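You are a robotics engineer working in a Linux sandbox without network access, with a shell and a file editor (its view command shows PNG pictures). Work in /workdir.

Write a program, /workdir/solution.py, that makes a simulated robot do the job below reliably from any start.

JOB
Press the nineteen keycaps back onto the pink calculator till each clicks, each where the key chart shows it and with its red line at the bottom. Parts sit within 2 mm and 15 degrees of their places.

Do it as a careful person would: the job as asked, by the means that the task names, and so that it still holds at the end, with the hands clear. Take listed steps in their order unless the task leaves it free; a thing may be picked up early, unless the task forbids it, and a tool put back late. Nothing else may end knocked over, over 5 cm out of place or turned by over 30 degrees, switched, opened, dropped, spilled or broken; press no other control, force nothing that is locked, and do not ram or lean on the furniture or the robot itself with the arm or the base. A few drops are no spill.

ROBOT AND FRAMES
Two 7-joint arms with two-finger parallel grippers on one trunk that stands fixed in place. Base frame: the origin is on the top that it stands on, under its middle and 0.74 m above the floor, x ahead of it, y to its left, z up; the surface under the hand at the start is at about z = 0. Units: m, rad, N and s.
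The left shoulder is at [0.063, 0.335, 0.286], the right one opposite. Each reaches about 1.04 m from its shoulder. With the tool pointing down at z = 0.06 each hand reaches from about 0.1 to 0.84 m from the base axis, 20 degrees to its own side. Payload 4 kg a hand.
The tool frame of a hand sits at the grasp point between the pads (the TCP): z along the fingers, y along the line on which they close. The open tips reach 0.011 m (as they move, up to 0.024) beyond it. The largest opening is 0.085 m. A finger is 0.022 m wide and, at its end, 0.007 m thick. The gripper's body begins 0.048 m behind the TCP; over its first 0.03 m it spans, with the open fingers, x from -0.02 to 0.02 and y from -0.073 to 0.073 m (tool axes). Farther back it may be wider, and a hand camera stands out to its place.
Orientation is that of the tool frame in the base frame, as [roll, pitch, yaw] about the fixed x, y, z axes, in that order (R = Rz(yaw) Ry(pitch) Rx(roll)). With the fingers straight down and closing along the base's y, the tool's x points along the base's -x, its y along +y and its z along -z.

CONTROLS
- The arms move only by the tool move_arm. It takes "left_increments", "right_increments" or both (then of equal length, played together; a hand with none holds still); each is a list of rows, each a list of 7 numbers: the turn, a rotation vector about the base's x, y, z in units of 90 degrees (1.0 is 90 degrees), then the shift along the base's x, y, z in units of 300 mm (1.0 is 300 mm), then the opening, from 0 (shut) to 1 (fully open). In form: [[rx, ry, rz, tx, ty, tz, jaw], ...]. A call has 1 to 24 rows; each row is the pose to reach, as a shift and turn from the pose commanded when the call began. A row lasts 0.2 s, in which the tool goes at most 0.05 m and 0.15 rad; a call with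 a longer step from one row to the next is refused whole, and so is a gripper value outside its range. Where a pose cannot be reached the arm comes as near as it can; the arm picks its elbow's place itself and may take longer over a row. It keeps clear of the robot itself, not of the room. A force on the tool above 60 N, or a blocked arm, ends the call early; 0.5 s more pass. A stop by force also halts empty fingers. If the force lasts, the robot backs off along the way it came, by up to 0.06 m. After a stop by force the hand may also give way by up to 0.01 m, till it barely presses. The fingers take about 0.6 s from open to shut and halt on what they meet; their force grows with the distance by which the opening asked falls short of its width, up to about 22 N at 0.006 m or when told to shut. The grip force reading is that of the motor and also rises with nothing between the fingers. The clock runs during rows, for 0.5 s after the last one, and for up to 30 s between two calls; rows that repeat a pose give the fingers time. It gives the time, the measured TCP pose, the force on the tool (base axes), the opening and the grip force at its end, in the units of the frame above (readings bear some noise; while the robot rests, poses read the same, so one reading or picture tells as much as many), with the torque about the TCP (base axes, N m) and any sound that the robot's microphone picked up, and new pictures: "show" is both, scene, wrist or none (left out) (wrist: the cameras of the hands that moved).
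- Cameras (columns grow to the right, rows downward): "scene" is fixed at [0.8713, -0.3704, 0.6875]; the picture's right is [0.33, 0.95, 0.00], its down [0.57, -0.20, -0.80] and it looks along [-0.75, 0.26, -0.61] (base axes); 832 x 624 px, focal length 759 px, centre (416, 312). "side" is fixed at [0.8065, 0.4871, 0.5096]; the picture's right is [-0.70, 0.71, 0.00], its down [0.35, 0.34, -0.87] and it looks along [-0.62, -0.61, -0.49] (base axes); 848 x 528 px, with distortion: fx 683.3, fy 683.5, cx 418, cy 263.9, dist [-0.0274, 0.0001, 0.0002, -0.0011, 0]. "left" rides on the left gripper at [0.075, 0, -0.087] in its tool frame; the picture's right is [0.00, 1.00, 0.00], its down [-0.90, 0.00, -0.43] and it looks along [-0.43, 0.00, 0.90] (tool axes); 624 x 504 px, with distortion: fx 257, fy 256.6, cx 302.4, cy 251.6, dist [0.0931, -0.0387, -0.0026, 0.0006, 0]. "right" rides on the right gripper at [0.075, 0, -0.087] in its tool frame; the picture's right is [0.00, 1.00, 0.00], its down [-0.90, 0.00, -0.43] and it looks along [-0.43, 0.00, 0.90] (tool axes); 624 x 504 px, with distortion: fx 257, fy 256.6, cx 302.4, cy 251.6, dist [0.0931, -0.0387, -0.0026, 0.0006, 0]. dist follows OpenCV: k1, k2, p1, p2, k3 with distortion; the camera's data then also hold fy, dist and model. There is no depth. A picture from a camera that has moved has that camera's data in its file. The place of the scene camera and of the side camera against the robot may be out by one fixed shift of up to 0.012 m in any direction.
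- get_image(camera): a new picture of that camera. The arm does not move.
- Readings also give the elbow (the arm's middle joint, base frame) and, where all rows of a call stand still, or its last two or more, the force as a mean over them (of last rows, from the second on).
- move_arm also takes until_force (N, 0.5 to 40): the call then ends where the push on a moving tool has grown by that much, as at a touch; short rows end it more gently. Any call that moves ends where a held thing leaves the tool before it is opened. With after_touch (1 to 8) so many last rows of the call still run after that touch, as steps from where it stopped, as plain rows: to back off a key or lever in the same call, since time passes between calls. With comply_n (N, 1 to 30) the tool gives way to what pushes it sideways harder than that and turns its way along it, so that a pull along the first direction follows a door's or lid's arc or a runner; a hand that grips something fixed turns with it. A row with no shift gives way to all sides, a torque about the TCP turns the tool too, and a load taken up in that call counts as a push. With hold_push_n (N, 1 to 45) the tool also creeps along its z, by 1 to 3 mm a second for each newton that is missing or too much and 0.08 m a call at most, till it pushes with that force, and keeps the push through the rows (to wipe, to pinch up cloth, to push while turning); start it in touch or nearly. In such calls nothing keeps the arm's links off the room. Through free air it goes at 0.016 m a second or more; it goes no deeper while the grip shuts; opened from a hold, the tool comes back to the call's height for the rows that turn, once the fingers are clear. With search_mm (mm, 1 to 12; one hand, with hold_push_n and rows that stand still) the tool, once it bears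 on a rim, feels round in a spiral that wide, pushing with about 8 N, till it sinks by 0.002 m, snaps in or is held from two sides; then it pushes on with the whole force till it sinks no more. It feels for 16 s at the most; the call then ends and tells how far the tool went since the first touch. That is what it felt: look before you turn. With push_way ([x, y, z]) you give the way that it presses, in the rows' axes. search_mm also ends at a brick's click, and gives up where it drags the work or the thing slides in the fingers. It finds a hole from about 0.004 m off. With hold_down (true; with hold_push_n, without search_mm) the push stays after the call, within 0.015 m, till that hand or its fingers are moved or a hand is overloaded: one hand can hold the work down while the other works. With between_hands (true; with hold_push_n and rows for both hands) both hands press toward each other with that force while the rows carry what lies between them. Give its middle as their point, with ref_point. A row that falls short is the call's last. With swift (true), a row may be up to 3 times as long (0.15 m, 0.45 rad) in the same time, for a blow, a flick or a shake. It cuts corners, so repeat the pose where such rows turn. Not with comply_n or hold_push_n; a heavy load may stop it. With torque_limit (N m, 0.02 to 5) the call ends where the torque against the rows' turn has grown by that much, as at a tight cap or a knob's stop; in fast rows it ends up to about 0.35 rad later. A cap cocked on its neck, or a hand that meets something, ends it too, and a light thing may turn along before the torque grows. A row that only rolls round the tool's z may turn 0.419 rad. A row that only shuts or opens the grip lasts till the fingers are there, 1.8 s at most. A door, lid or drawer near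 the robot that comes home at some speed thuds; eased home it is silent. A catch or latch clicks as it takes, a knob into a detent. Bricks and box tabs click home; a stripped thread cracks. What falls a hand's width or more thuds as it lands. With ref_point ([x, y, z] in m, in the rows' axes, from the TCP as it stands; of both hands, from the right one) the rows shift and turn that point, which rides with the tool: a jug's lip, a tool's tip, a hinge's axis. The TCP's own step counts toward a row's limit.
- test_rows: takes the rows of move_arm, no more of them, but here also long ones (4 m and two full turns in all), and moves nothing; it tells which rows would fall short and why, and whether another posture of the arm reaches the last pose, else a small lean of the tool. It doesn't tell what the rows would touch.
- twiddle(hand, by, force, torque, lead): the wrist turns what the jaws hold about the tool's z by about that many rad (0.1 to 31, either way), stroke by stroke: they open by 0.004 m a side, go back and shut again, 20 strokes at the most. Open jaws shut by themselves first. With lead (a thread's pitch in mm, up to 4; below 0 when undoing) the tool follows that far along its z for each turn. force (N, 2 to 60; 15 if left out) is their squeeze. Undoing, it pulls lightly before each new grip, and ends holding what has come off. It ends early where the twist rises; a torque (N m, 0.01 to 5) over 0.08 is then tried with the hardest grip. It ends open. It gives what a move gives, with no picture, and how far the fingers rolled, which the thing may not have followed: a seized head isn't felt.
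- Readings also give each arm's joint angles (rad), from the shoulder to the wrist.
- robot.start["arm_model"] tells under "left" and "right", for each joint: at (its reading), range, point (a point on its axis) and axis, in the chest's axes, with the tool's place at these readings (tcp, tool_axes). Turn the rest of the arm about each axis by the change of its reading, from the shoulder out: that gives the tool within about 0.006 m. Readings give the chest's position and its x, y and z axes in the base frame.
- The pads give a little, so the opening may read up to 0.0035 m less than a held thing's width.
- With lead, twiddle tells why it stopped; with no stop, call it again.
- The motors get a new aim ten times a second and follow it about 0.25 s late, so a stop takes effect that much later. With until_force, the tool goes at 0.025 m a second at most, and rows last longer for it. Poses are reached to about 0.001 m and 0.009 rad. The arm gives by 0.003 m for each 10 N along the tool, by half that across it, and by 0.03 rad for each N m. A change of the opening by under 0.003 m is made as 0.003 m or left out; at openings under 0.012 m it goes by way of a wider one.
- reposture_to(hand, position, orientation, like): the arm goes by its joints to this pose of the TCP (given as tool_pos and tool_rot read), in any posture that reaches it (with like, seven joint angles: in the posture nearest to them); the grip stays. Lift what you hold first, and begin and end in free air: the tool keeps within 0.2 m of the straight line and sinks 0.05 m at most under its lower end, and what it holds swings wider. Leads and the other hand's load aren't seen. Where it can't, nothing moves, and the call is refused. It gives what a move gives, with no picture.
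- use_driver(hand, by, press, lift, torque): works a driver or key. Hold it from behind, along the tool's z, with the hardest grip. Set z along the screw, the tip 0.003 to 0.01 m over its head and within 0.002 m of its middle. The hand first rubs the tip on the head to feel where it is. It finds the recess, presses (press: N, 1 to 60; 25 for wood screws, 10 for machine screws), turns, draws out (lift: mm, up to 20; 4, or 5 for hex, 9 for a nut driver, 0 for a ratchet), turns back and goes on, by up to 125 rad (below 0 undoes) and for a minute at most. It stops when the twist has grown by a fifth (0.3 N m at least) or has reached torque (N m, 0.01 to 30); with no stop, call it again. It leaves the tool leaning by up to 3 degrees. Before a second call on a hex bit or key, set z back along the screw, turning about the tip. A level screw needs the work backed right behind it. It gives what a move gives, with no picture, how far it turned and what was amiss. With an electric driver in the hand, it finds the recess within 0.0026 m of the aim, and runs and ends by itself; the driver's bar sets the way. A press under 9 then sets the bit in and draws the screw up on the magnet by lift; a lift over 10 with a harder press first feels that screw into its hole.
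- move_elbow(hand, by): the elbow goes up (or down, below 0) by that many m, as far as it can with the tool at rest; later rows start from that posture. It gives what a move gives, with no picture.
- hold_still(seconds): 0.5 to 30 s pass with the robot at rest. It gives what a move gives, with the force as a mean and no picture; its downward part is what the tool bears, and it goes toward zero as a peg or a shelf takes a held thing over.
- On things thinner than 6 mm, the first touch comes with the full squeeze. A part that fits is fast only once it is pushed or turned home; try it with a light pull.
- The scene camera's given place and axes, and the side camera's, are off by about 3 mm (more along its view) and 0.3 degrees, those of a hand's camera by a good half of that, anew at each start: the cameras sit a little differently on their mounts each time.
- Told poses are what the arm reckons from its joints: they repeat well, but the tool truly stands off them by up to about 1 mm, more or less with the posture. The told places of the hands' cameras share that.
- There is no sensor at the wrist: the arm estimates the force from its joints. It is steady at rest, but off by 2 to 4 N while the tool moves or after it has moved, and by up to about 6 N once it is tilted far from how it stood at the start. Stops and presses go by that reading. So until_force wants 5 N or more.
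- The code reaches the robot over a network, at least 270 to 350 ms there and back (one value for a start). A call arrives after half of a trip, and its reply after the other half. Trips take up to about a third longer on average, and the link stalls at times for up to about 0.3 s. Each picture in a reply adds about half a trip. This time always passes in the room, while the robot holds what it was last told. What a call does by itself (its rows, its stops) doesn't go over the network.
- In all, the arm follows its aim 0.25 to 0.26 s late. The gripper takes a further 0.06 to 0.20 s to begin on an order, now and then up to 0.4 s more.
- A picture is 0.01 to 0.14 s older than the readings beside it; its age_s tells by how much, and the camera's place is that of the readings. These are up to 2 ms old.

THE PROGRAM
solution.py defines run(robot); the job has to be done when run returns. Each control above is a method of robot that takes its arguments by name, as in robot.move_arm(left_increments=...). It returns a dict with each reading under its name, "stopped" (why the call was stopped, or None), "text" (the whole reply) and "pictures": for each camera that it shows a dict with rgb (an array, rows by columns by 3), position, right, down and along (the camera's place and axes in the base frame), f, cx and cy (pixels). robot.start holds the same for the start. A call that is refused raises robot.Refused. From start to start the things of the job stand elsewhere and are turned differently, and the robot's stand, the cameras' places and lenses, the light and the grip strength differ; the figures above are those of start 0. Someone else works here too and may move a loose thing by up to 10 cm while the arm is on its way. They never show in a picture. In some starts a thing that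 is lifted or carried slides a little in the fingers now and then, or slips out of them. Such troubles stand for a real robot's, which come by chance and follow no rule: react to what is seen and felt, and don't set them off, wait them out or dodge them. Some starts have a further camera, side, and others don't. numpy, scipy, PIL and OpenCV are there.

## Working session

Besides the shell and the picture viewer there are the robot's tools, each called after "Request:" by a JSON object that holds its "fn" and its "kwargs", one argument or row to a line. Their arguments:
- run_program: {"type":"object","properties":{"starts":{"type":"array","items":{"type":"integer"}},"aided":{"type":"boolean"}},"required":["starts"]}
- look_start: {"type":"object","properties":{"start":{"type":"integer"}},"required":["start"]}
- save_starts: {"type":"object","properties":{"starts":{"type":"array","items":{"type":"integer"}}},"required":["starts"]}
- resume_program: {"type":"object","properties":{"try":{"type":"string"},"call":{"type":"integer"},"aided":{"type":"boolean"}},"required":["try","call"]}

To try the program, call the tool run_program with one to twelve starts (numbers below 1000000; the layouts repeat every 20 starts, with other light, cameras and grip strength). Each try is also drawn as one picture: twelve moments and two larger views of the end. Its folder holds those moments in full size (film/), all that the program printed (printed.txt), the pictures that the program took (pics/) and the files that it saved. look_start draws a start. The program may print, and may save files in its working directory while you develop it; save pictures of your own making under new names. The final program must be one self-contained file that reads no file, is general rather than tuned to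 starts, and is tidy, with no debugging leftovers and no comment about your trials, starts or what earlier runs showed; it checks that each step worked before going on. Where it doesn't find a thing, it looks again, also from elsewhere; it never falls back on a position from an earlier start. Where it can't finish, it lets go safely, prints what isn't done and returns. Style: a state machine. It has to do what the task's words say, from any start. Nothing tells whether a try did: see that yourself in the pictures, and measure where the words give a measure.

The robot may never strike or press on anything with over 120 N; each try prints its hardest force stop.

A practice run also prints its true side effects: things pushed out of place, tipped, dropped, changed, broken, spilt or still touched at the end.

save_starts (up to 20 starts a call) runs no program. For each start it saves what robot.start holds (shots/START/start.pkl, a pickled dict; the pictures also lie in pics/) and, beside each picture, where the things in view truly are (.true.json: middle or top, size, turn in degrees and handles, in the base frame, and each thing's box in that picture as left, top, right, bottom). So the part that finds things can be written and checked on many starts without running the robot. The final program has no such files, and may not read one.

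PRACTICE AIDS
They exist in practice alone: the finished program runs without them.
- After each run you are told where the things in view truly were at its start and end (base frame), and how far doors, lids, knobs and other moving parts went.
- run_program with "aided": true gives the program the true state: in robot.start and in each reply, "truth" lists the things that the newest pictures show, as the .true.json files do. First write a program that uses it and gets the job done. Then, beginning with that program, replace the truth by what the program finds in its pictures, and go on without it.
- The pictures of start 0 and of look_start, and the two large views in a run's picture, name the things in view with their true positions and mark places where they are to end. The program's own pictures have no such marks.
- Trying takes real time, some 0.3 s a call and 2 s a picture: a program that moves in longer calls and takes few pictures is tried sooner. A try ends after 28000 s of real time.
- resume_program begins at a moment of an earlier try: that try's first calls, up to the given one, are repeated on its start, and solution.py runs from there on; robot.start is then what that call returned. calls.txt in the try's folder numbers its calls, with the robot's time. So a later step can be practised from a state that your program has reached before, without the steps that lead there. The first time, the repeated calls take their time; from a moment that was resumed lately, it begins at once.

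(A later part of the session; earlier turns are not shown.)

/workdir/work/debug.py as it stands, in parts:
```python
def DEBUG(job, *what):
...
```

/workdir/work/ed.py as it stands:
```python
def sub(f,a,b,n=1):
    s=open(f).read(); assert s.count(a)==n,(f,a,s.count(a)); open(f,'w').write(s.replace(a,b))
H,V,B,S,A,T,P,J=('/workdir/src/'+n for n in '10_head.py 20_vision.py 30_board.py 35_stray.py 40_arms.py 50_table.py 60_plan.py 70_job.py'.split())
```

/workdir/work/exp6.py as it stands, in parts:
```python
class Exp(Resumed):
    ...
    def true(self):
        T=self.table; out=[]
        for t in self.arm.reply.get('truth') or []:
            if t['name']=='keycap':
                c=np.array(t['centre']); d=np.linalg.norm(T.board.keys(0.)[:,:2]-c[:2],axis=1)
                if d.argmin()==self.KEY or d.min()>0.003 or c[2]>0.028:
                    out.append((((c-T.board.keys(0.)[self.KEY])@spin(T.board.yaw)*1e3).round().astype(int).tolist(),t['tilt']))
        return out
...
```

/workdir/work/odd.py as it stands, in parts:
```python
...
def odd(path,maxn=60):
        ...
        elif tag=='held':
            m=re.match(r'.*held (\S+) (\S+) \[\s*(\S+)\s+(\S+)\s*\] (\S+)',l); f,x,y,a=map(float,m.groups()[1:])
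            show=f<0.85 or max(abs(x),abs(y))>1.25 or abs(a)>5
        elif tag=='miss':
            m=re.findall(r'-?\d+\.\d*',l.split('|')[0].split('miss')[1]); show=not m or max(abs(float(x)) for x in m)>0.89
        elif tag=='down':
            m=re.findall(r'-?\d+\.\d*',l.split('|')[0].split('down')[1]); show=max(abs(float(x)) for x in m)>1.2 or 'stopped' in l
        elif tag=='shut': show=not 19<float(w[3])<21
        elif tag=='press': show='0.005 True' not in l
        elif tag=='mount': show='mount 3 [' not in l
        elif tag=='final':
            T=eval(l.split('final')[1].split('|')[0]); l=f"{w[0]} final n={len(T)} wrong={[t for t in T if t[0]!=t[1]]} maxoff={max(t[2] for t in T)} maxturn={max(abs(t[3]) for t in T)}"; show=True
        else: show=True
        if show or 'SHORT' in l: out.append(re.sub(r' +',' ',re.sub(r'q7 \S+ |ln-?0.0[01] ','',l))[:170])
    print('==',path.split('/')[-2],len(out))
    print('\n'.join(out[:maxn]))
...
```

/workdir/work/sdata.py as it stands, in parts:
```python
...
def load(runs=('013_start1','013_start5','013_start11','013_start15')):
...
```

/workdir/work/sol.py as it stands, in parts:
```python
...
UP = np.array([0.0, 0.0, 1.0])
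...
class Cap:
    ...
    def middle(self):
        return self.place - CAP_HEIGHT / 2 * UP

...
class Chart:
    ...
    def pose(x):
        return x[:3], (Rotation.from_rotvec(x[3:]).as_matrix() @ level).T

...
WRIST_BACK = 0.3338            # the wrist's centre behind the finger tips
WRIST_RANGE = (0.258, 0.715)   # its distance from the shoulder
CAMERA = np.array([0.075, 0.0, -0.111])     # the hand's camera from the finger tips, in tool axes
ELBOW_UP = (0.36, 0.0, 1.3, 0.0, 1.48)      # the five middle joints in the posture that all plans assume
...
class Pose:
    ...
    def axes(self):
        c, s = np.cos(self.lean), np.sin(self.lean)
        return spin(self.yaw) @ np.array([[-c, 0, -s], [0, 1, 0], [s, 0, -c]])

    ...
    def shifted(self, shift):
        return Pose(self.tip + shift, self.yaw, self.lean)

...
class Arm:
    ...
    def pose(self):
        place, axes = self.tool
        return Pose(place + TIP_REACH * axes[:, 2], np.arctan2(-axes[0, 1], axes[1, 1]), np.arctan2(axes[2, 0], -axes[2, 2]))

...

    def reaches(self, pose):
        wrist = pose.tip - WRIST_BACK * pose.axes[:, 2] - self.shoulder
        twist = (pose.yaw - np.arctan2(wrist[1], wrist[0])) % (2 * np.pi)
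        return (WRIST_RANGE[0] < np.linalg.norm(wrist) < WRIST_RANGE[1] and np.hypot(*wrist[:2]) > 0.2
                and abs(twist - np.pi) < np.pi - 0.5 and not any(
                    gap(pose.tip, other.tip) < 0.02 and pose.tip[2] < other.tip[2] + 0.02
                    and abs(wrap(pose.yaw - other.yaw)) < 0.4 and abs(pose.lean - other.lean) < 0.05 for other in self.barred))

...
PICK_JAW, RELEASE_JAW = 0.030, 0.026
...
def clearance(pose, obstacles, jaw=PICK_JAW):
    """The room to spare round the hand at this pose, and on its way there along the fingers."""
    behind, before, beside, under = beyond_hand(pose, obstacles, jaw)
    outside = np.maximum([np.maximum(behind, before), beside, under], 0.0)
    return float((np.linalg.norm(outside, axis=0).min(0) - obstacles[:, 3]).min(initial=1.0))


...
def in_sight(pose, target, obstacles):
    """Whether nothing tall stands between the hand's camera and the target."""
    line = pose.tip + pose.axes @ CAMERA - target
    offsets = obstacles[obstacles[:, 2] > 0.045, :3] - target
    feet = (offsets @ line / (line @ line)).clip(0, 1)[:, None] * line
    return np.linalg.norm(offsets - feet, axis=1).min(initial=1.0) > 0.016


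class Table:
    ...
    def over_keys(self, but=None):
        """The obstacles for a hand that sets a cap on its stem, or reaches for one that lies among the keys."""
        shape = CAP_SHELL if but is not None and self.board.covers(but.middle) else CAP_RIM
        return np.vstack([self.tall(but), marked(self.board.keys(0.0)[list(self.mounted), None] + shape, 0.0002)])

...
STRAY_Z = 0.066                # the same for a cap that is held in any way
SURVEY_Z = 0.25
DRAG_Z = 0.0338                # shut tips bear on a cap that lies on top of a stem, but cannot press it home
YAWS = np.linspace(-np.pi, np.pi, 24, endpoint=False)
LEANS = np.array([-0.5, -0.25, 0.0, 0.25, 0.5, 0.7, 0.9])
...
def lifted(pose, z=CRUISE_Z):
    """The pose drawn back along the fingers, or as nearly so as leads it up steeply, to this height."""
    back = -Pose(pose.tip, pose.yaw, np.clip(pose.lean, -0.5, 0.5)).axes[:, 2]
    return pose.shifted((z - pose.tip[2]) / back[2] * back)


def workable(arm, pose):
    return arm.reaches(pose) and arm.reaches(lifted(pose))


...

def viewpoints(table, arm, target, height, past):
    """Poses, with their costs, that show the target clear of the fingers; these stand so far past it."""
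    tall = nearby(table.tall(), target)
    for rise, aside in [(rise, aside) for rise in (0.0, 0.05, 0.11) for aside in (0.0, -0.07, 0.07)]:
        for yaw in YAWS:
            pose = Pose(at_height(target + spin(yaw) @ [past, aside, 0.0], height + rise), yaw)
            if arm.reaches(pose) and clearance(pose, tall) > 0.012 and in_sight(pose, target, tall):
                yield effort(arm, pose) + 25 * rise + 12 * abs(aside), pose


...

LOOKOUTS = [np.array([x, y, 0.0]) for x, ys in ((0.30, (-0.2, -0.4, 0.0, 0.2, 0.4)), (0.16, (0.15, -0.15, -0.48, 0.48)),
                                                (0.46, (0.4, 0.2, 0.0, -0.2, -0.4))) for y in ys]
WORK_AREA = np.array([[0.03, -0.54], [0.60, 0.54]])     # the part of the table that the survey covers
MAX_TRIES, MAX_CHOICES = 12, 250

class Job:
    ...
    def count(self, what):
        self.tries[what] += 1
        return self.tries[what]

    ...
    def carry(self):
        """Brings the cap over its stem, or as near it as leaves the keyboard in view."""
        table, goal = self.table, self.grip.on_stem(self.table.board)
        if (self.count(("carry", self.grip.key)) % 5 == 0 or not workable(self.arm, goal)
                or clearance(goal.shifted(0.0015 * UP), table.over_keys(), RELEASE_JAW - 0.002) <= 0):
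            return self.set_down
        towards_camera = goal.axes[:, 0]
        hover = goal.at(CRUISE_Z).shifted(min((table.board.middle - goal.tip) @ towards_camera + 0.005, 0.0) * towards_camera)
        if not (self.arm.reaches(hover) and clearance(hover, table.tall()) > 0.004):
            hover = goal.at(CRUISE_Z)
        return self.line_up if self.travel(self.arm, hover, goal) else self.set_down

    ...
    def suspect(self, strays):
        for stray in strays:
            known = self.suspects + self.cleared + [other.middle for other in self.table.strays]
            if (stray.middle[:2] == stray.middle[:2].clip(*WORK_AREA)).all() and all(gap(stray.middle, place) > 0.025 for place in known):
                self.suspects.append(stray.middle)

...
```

```bash
cd /workdir/work && cat > /tmp/e3.py <<'EOF'
from ed import *
sub(A,'''WRIST_RANGE = (0.258, 0.715)   # its distance from the shoulder
''','''WRIST_RANGE = (0.243, 0.730)   # its distance from the shoulder
''')
sub(A,'''    def reaches(self, pose):
        wrist = pose.tip - WRIST_BACK * pose.axes[:, 2] - self.shoulder
        twist = (pose.yaw - np.arctan2(wrist[1], wrist[0])) % (2 * np.pi)
        return (WRIST_RANGE[0] < np.linalg.norm(wrist) < WRIST_RANGE[1] and np.hypot(*wrist[:2]) > 0.2
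                and abs(twist - np.pi) < np.pi - 0.5 and not any(
''','''    def reaches(self, pose, reserve=1.0):
        """Whether the pose is in reach, with this share of the reserve that plans keep."""
        wrist = pose.tip - WRIST_BACK * pose.axes[:, 2] - self.shoulder
        twist = (pose.yaw - np.arctan2(wrist[1], wrist[0])) % (2 * np.pi)
        room = min(np.linalg.norm(wrist) - WRIST_RANGE[0], WRIST_RANGE[1] - np.linalg.norm(wrist), np.hypot(*wrist[:2]) - 0.185)
        return (room > 0.015 * reserve and abs(twist - np.pi) < np.pi - 0.1 - 0.4 * reserve and not any(
''')
sub(P,'''def workable(arm, pose):
    return arm.reaches(pose) and arm.reaches(lifted(pose))
''','''def workable(arm, pose, reserve=1.0):
    return arm.reaches(pose, reserve) and arm.reaches(lifted(pose), reserve)
''')
sub(J,'''or not workable(self.arm, goal)
''','''or not workable(self.arm, goal, 0.5)
''')
sub(J,'''        if (self.count(("carry", self.grip.key)) % 5 == 0''','''        DEBUG(self, "fit", workable(self.arm, goal), workable(self.arm, goal, 0.5), round(1e3 * clearance(goal.shifted(0.0015 * UP), table.over_keys(), RELEASE_JAW - 0.002), 1))
        if (self.count(("carry", self.grip.key)) % 5 == 0''')
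sub(P,'''            if arm.reaches(pose) and clearance(pose, tall) > 0.012 and in_sight(pose, target, tall):
''','''            if (surveyed(pose.tip, 0.03) and surveyed(pose.tip + pose.axes @ CAMERA, 0.03) and arm.reaches(pose)
                    and clearance(pose, tall) > 0.012 and in_sight(pose, target, tall)):
''')
sub(P,'''def viewpoints(''','''def surveyed(point, margin=0.0):
    return bool(np.all((WORK_AREA[0] - margin < point[:2]) & (point[:2] < WORK_AREA[1] + margin)))


def viewpoints(''')
sub(P,'''SURVEY_Z = 0.25
''','''SURVEY_Z = 0.25
WORK_AREA = np.array([[0.0, -0.44], [0.60, 0.52]])      # the part of the table that the survey covers
''')
sub(J,'''WORK_AREA = np.array([[0.03, -0.54], [0.60, 0.54]])     # the part of the table that the survey covers
''','')
sub(J,'''(stray.middle[:2] == stray.middle[:2].clip(*WORK_AREA)).all()''','''surveyed(stray.middle)''')
sub(J,'(0.15, -0.15, -0.48, 0.48)','(0.15, -0.15, -0.42, 0.46)')
EOF
PYTHONPATH=. python3 /tmp/e3.py && sed -i "s/        elif tag=='press': show/        elif tag=='fit': show='False' in l or float(w[5])<=0\n        elif tag=='press': show/" odd.py && python3 - <<'EOF'
from lib import *
import json
# desk right edge & chart per layout
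for s in range(20):
    L={}
    for f in glob.glob(f'/workdir/shots/{s}/pics/*.true.json'):
        for t in json.load(open(f))['things']:
            L[tuple(t['centre'])]=t['name']
    P=np.array([c for c,n in L.items() if n=='keycap']); c=[c for c,n in L.items() if n!='keycap']
    print(s,c[0][:2],P[:,1].min(),P[:,1].max(),end=' | ')
EOF
grep -h "find_keyboard" ../runs/01[5-7]_start*/debug.txt | cut -c1-80 | sort -k7 | head -30
```

```text
0 (0.254, -0.029) -0.25 0.305 | 1 (0.23, 0.03) -0.216 0.345 | 2 (0.196, 0.021) -0.219 0.375 | 3 (0.23, 0.03) -0.195 0.405 | 4 (0.213, 0.029) -0.221 0.357 | 5 (0.274, -0.133) -0.405 0.184 | 6 (0.28, -0.02) -0.263 0.305 | 7 (0.211, 0.017) -0.219 0.356 | 8 (0.231, -0.02) -0.281 0.29 | 9 (0.222, 0.02) -0.212 0.325 | 10 (0.22, 0.032) -0.215 0.319 | 11 (0.23, 0.03) -0.221 0.367 | 12 (0.281, -0.031) -0.284 0.279 | 13 (0.266, 0.038) -0.209 0.309 | 14 (0.225, 0.025) -0.233 0.342 | 15 (0.28, -0.02) -0.291 0.348 | 16 (0.263, -0.008) -0.286 0.254 | 17 (0.223, 0.031) -0.216 0.417 | 18 (0.273, 0.017) -0.214 0.364 | 19 (0.207, 0.027) -0.194 0.338 |   61.8 l find_keyboard | #14 [130.9   8.9  80.1] tw4.77 q7 -1.37 ln0.00 op29.5 k
 253.4 r find_keyboard | #55 [240.7  -4.4  47.8] tw3.98 q7 -0.18 ln0.00 op20.0 k
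 617.3 l find_keyboard | #108 [218.5 -73.9  47.3] tw1.43 q7 0.74 ln-0.01 op19.5 
  40.0 l find_keyboard | #10 [ 212.6 -322.9  169.9] tw2.66 q7 0.53 ln-0.00 op30.
  89.0 r find_keyboard | #19 [ 213.3 -465.9  169.7] tw0.97 q7 -2.13 ln-0.00 op30
  45.0 l find_keyboard | #10 [ 223.5 -323.9  170.2] tw2.64 q7 0.44 ln0.00 op30.4
  44.1 l find_keyboard | #10 [ 236.4 -310.3  169.6] tw1.57 q7 1.45 ln0.00 op29.7
  39.2 l find_keyboard | #10 [ 240.1 -311.7  169.4] tw1.83 q7 1.19 ln-0.00 op29.
  42.2 l find_keyboard | #10 [ 242.8 -307.3  169.3] tw1.56 q7 1.45 ln-0.01 op30.
  44.4 l find_keyboard | #10 [ 255.3 -306.6  169.6] tw1.54 q7 1.48 ln-0.00 op30.
  44.4 l find_keyboard | #10 [ 255.5 -307.6  169.9] tw1.54 q7 1.48 ln-0.00 op30.
  43.4 l find_keyboard | #10 [ 256.1 -305.5  169.3] tw2.07 q7 1.11 ln-0.01 op30.
  44.3 l find_keyboard | #10 [ 258.9 -303.1  170.3] tw2.05 q7 0.99 ln0.00 op30.0
  42.6 l find_keyboard | #10 [ 262.2 -314.8  170.2] tw2.32 q7 0.75 ln-0.00 op30.
  44.6 l find_keyboard | #10 [ 263.7 -309.6  169.9] tw1.53 q7 1.50 ln0.00 op29.5
  39.3 l find_keyboard | #10 [ 265.4 -307.9  169.7] tw1.79 q7 1.29 ln-0.00 op30.
  53.7 l find_keyboard | #10 [ 268.9 -306.   169.7] tw1.78 q7 1.26 ln-0.00 op29.
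  42.4 l find_keyboard | #10 [ 270.9 -303.4  170.2] tw2.04 q7 1.01 ln0.00 op29.5
  42.6 l find_keyboard | #10 [ 288.7 -302.8  169.8] tw1.76 q7 1.29 ln-0.00 op30.
  43.9 l find_keyboard | #10 [ 296.  -294.5  169.7] tw2.26 q7 0.80 ln-0.00 op29.
  41.5 r find_keyboard | #10 [ 296.  -349.4  169.6] tw0.84 q7 -2.28 ln0.00 op30.
  44.9 r find_keyboard | #10 [ 311.5 -342.1  169.3] tw0.81 q7 -2.32 ln0.00 op30.
  47.2 l find_keyboard | #10 [ 321.5 -291.8  169.8] tw2.22 q7 0.85 ln-0.00 op30.
 360.9 l find_keyboard | #57 [410.5 570.8 329.8] tw1.62 q7 1.63 ln0.00 op0.0 key
```

```bash
cd /workdir; ls; wc -l src/*.py; cat build.sh; cat work/debug.py; cat src/10_head.py
```

```text
build.sh
pics
runs
shots
solution.py
src
src_v1
src_v2
src_v3
src_v4
start0
work
   70 src/10_head.py
  324 src/20_vision.py
  181 src/30_board.py
  141 src/35_stray.py
  173 src/40_arms.py
  171 src/50_table.py
  218 src/60_plan.py
  505 src/70_job.py
 1783 total
#!/bin/bash
# dev build; "final" strips the DEBUG lines
cd /workdir
if [ "$1" = final ]; then python3 work/strip.py > solution.py; else cat src/*.py work/debug.py > solution.py; fi
python3 -c "import solution" && wc -l solution.py; rm -rf __pycache__


def DEBUG(job, *what):
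    job = JOB[0] = job or JOB[0]
    a = job.arm
    g = job.grip
    r = a.reply
    with open("debug.txt", "a") as f:
        print(f"{r['time']:6.1f}", a.name[0], *what, "|", f"#{PICS[0]}", (a.pose.tip * 1e3).round(1), f"tw{a.polar(a.pose)[3]:.2f} q7 {r[a.name + '_joint angles'][6]:.2f} ln{a.pose.lean:.2f} op{a.opening * 1e3:.1f}",
              f"key {g.key} {'R' if not g.release else 'S' if g.release == SHALLOW[1] else 'D'}" if g else "", len(job.table.loose), len(job.table.mounted), r["stopped"] or "", "SHORT" if "out of reach" in r["text"] else "", [k for k in r if k.startswith("heard")] and r.get("heard") or "", file=f)


PICS, JOB = [0], [None]
_run = run


def run(robot):
    class Counted:
        start, Refused = robot.start, robot.Refused

        def __getattr__(self, name):
            def call(**kw):
                r = getattr(robot, name)(**kw)
                PICS[0] += len(r.get("pictures") or {})
                if name == "test_rows" and "every row is in reach" not in r["text"]:
                    with open("debug.txt", "a") as f:
                        print("   0.0 - test", r["text"].split("(", 1)[-1][:110], "|", file=f)
                return r
            return call
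    _run(Counted())
"""Puts the nineteen keycaps back on the pink calculator, as the key chart shows them.

The hand cameras read the key chart, find the caps and the keyboard and map what stands in the
way. A state machine then takes one cap at a time: look, grip by the top edge, carry, line up
over the stem, let go just above the neighbouring caps, press home with shut fingers, check.
"""
from collections import Counter
from dataclasses import dataclass, replace
from itertools import islice, product

import cv2
import numpy as np
from scipy.optimize import least_squares, linear_sum_assignment
from scipy.spatial import cKDTree
from scipy.spatial.transform import Rotation

# The keys (m).
ROWS, COLS = 4, 5
KEYS = ROWS * COLS
CAP_RADIUS, CAP_HEIGHT = 0.010, 0.011
RIM_RADIUS = 0.0095            # the gold rim of a cap's face
LINE_DROP = 0.0054             # the red line below the middle of the face
KEY_PITCH = 0.027
DECK_Z = 0.014                 # the calculator's top between its keys
HOUSING_Z = 0.020              # the top of a key's housing
STEM_Z = 0.023                 # the middle of a stem
RESTING_Z = 0.0321             # the face of a cap that rests on its stem
SEATED_Z = 0.031               # the face of a cap that is home

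# The calculator's body, from the middle of its keys (m).
BOARD_FRONT, BOARD_BACK, BOARD_SIDE = -0.059, 0.102, 0.075
DISPLAY_FRONT, DISPLAY_Z = 0.058, 0.036

# The chart (m).
CHART_PITCH = 0.030
CHART_SCALE = 1.57             # its print against that of the caps

UP = np.array([0.0, 0.0, 1.0])


def wrap(angle):
    return (angle + np.pi) % (2 * np.pi) - np.pi


def unit(vectors):
    return vectors / (np.linalg.norm(vectors, axis=-1, keepdims=True) + 1e-12)


def heading(angle):
    return np.array([np.cos(angle), np.sin(angle), 0.0])


def spin(angle):
    c, s = np.cos(angle), np.sin(angle)
    return np.array([[c, -s, 0.0], [s, c, 0.0], [0.0, 0.0, 1.0]])


def at_height(point, z):
    return np.array([point[0], point[1], z])


def ring(middle, radius, count=12):
    return [middle + radius * heading(angle) for angle in np.linspace(0, 2 * np.pi, count, endpoint=False)]


def gap(a, b):
    """Distance between two places as seen from above."""
    return float(np.hypot(a[0] - b[0], a[1] - b[1]))
```

```bash
cd /workdir; cat src/60_plan.py
```

```text
# ---------------------------------------------------------------------------------------------
# Planning
# ---------------------------------------------------------------------------------------------

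CRUISE_Z = 0.048               # at this height the tips and a held cap pass over the calculator
STRAY_Z = 0.066                # the same for a cap that is held in any way
SURVEY_Z = 0.25
WORK_AREA = np.array([[0.0, -0.44], [0.60, 0.52]])      # the part of the table that the survey covers
DRAG_Z = 0.0338                # shut tips bear on a cap that lies on top of a stem, but cannot press it home
YAWS = np.linspace(-np.pi, np.pi, 24, endpoint=False)
LEANS = np.array([-0.5, -0.25, 0.0, 0.25, 0.5, 0.7, 0.9])

# How far the tips reach down a cap, and the height of its face when they let it go on the stem.
# The shallow grip keeps the tips above neighbours that leave no room for a finger.
DEEP, SHALLOW = (0.0075, RESTING_Z + 0.0017), (0.0035, SEATED_Z + 0.004)


@dataclass
class Grip:
    """A way to hold a cap."""
    arm: Arm
    cap: "Cap | Stray"
    key: int                    # None for a stray
    pose: Pose
    release: float = None       # the face's height on the stem; None for a grip that is of no use there
    jaw: float = PICK_JAW
    drag: np.ndarray = None     # the way to draw the cap, for a grip that only bears on it

    @property
    def cruise(self):
        return STRAY_Z if self.key is None else CRUISE_Z

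    def carried_to(self, place, yaw):
        """The hand's pose that brings the cap's face to this place and turn."""
        turn = yaw - self.cap.yaw
        return Pose(place + spin(turn) @ (self.pose.tip - self.cap.place), self.pose.yaw + turn, self.pose.lean)

    def on_stem(self, board):
        return self.carried_to(board.keys(self.release)[self.key], board.yaw)


def boxed_in(key):
    """Whether a key is one of the few that, left to the last, leave all others room for a deep grip."""
    return all(index % 2 for index in divmod(key, COLS))


def lifted(pose, z=CRUISE_Z):
    """The pose drawn back along the fingers, or as nearly so as leads it up steeply, to this height."""
    back = -Pose(pose.tip, pose.yaw, np.clip(pose.lean, -0.5, 0.5)).axes[:, 2]
    return pose.shifted((z - pose.tip[2]) / back[2] * back)


def workable(arm, pose, reserve=1.0):
    return arm.reaches(pose, reserve) and arm.reaches(lifted(pose), reserve)


def nearby(obstacles, point):
    return obstacles[np.linalg.norm(obstacles[:, :2] - point[:2], axis=1) < 0.3]


def effort(arm, pose):
    """A cost for the wrist's turn and bend, and for the hand's way to a pose."""
    now, twist = arm.pose, arm.polar(pose)[3]
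    return 0.25 * abs(twist - arm.polar(now)[3]) + pose.lean * np.cos(twist) + 3.0 * gap(pose.tip, now.tip)


def direct_grips(table, arm, cap, key):
    """Upright grips, with their costs, from which this arm brings the cap to its stem."""
    board = table.board
    obstacles, over_keys = nearby(table.obstacles(but=cap), cap.place), nearby(table.over_keys(), board.middle)
    tall = nearby(table.tall(), board.middle)
    for yaw in YAWS:
        for penalty, (depth, release) in ((0.0, DEEP), (1.8, SHALLOW)):
            grip = Grip(arm, cap, key, Pose(cap.place - depth * UP, yaw), release)
            goal = grip.on_stem(board)
            if workable(arm, grip.pose) and workable(arm, goal) and (play := clearance(goal, over_keys, RELEASE_JAW)) > 0:
                room = min(clearance(grip.pose, obstacles), clearance(goal, tall, RELEASE_JAW))
                keys_in_view = min((board.middle - goal.tip) @ goal.axes[:, 0], 0.0)
                if room > 0:
                    yield (effort(arm, grip.pose) + penalty - 150 * min(room, 0.008) - 600 * min(play, 0.002)
                           - 10 * keys_in_view), grip
                    break


def righted(grip, leans):
    """How near to lying face up the cap comes if it is set down at each of these leans: 0 to 1."""
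    normal = grip.pose.axes.T @ grip.cap.normal
    upward = np.sin(leans) * normal[0] - np.cos(leans) * normal[2]
    return np.interp(upward, [-1.0, -0.5, -0.25, 0.0, 0.5, 0.75, 1.0], [0.0, 0.05, 0.42, 0.5, 0.5, 0.92, 1.0])


def weakness(normal, asides, aheads):
    """How insecure grips are, by the pads' purchase and the cap's slope under them; all in tool axes from its middle."""
    if abs(normal[1]) > 0.7:
        holds, slopes = np.array(ring(np.zeros(3), CAP_RADIUS, 24))[:, :2], 0.0
    else:
        x, z = unit(normal[[0, 2]])
        slopes, heights = np.reshape(np.meshgrid(np.linspace(-0.8, 0.8, 9), np.linspace(-0.5, 0.5, 5)), (2, -1))
        holds = np.c_[CAP_HEIGHT * heights, CAP_RADIUS * np.sin(slopes)] @ [[x, z], [-z, x]]
    purchase = np.minimum(PAD_HALF_WIDTH - np.abs(holds[:, 0] - asides[:, None]), aheads[:, None] - holds[:, 1])
    return (np.interp(1e3 * purchase, [-1, 0, 1, 2, 3.5, 5, 8], [30, 16, 8, 3.5, 1.5, 0.6, 0]) + 19 * slopes ** 2).min(1)


def relay_grips(table, arm, cap, key=None):
    """Grips, with their costs, that serve to bring a cap to a better place or the right way up.

    Among the keys, where no finger has room, a leaning one still gets down with its corner.
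    """
    obstacles, asides = nearby(table.obstacles(but=cap), cap.middle), np.arange(-16, 17) * 1e-3
    below = min(half_height(cap.normal) - 0.002, cap.middle[2] - HOUSING_Z * table.board.covers(cap.middle))
    for lean, yaw in product(LEANS, YAWS + table.board.yaw):
        pose = Pose(cap.middle, yaw, lean)
        normal = cap.normal @ pose.axes
        misfit = abs(normal[1]) * np.hypot(normal[0], normal[2])
        if misfit > 0.25 or not workable(arm, pose):
            continue
        jaw = min(2 * half_height(np.roll(normal, 1)) + 0.010, PICK_JAW)
        deepest = np.minimum((below + asides * np.sin(lean) - PAD_HALF_WIDTH * abs(np.sin(lean))) / np.cos(lean), 0.004)
        for spare in (0.005, 0.0015, 0.0):
            aheads = np.minimum(plunges(pose, obstacles + [0, 0, 0, spare], jaw, asides), deepest)
            flaws = weakness(normal, asides, aheads) + 1e4 * asides ** 2
            best = flaws.argmin()
            if flaws[best] < 24:
                grip = Grip(arm, cap, key, pose.shifted(pose.axes @ [asides[best], 0.0, aheads[best]]), jaw=jaw)
                cramp = np.interp(clearance(grip.pose, obstacles, jaw), [0.0, 0.0015, 0.012], [4.0, 2.0, 0.0])
                yield (effort(arm, grip.pose) + flaws[best] + cramp + 2 * abs(lean) + 8 * misfit
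                       - 12 * righted(grip, LEANS).max()), grip


def drags(table, arm, stray):
    """Ways, with their costs, for shut fingers to draw a cap that hangs aslant from a bare stem up onto it."""
    upper = stray.normal * np.sign(stray.normal[2])
    top = stray.middle + CAP_HEIGHT / 2 * upper + CAP_RADIUS * unit(UP - upper[2] * upper)
    for key, stem in enumerate(table.board.keys(DRAG_Z)):
        way = unit(at_height(stem - stray.middle, 0.0))
        if key in table.mounted or gap(stem, stray.middle) > 0.016 or not -0.85 < way @ upper < -0.2 or not 0 < top[2] - DRAG_Z + 0.001 < 0.006:
            continue
        for yaw in np.arctan2(way[1], way[0]) + np.add.outer([0, np.pi], [-0.3, 0.0, 0.3]).ravel():
            start = Pose(at_height(top - 0.008 * way, DRAG_Z), yaw)
            grip = Grip(arm, stray, None, start, jaw=0.0, drag=stem + 0.004 * way - start.tip)
            if workable(arm, start) and min(clearance(pose, table.tall(stray), 0.0) for pose in (start, start.shifted(grip.drag))) > 0:
                yield effort(arm, start) + 9 + 3 * abs(way @ start.axes[:, 1]) - 12 * righted(grip, LEANS).max(), grip


def accessible(table, arms, key):
    """Whether a hand can come down on the stem of this key at all."""
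    depth, release = SHALLOW
    tip, obstacles = table.board.keys(release - depth)[key], nearby(table.over_keys(), table.board.middle)
    return any(workable(arm, Pose(tip, yaw)) and clearance(Pose(tip, yaw), obstacles, RELEASE_JAW) > 0
               for arm in arms for yaw in YAWS)


def free_spots(table, start, room):
    """The spots with so much room round them, those on the way from start to the keyboard first."""
    obstacles = table.obstacles()
    spots = [spot for spot in table.spots
             if (np.linalg.norm(obstacles[:, :2] - spot[:2], axis=1) - obstacles[:, 3]).min() > room]
    return sorted(spots, key=lambda spot: gap(spot, start) + gap(spot, table.board.middle))


def stopovers(table, arms, grip):
    """Poses that set a held cap down, first those after which it can be gripped for its stem."""
    obstacles, others = table.obstacles(), []
    for spot in free_spots(table, grip.arm.pose.tip, 0.022):
        for turn in sorted(YAWS[::2], key=abs):
            cap = replace(grip.cap, place=at_height(spot, CAP_HEIGHT), yaw=grip.cap.yaw + turn)
            pose = grip.carried_to(cap.place, cap.yaw)
            if workable(grip.arm, pose) and clearance(pose, nearby(obstacles, spot)) > 0.004:
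                if any(any(direct_grips(table, arm, cap, grip.key)) for arm in arms):
                    yield pose
                    break
                others.append(pose)
    yield from others


def rightings(table, grip):
    """Poses that set a stray cap down, first those that bring it nearest to lying face up."""
    arm, obstacles, options = grip.arm, table.obstacles(), []
    for spot in free_spots(table, arm.pose.tip, 0.022)[:12]:
        around = nearby(obstacles, spot)
        for (lean, worth), yaw in product(zip(LEANS, righted(grip, LEANS)), YAWS[::2]):
            turn = Pose(spot, yaw, lean).axes @ grip.pose.axes.T
            tip = at_height(spot, half_height(turn @ grip.cap.normal)) + turn @ (grip.pose.tip - grip.cap.middle)
            pose = Pose(at_height(tip, max(tip[2], 0.0007 + PAD_HALF_WIDTH * abs(np.sin(lean)))), yaw, lean)
            if workable(arm, pose) and (room := clearance(pose, around)) > 0.004:
                options.append((effort(arm, pose) - 100 * min(room, 0.015) + abs(lean) - 20 * worth, pose))
    return [pose for _, pose in sorted(options, key=lambda option: option[0])]


def surveyed(point, margin=0.0):
    return bool(np.all((WORK_AREA[0] - margin < point[:2]) & (point[:2] < WORK_AREA[1] + margin)))


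def viewpoints(table, arm, target, height, past):
    """Poses, with their costs, that show the target clear of the fingers; these stand so far past it."""
    tall = nearby(table.tall(), target)
    for rise, aside in [(rise, aside) for rise in (0.0, 0.05, 0.11) for aside in (0.0, -0.07, 0.07)]:
        for yaw in YAWS:
            pose = Pose(at_height(target + spin(yaw) @ [past, aside, 0.0], height + rise), yaw)
            if (surveyed(pose.tip, 0.03) and surveyed(pose.tip + pose.axes @ CAMERA, 0.03) and arm.reaches(pose)
                    and clearance(pose, tall) > 0.012 and in_sight(pose, target, tall)):
                yield effort(arm, pose) + 25 * rise + 12 * abs(aside), pose


def route(table, arm, goal):
    """The lowest way to a pose that keeps well clear of what stands on the table."""
    start, tall = arm.pose, table.tall()
    ways = []
    for height in (CRUISE_Z, 0.08, 0.12, 0.16, 0.2, SURVEY_Z):
        a, b = (pose.at(max(pose.tip[2], height)) for pose in (start, goal))
        room = min(clearance(pose, tall) for pose in [a, *arm.sweep(a, b, fine=3)])
        stops = [pose for pose, near in ((a, start), (b, goal)) if pose.tip[2] > near.tip[2] + 0.003] + [goal]
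        ways.append((min(room, 0.015) - 0.03 * height, stops))
        if room > 0.015:
            break
    return arm.path(max(ways, key=lambda way: way[0])[1])
```

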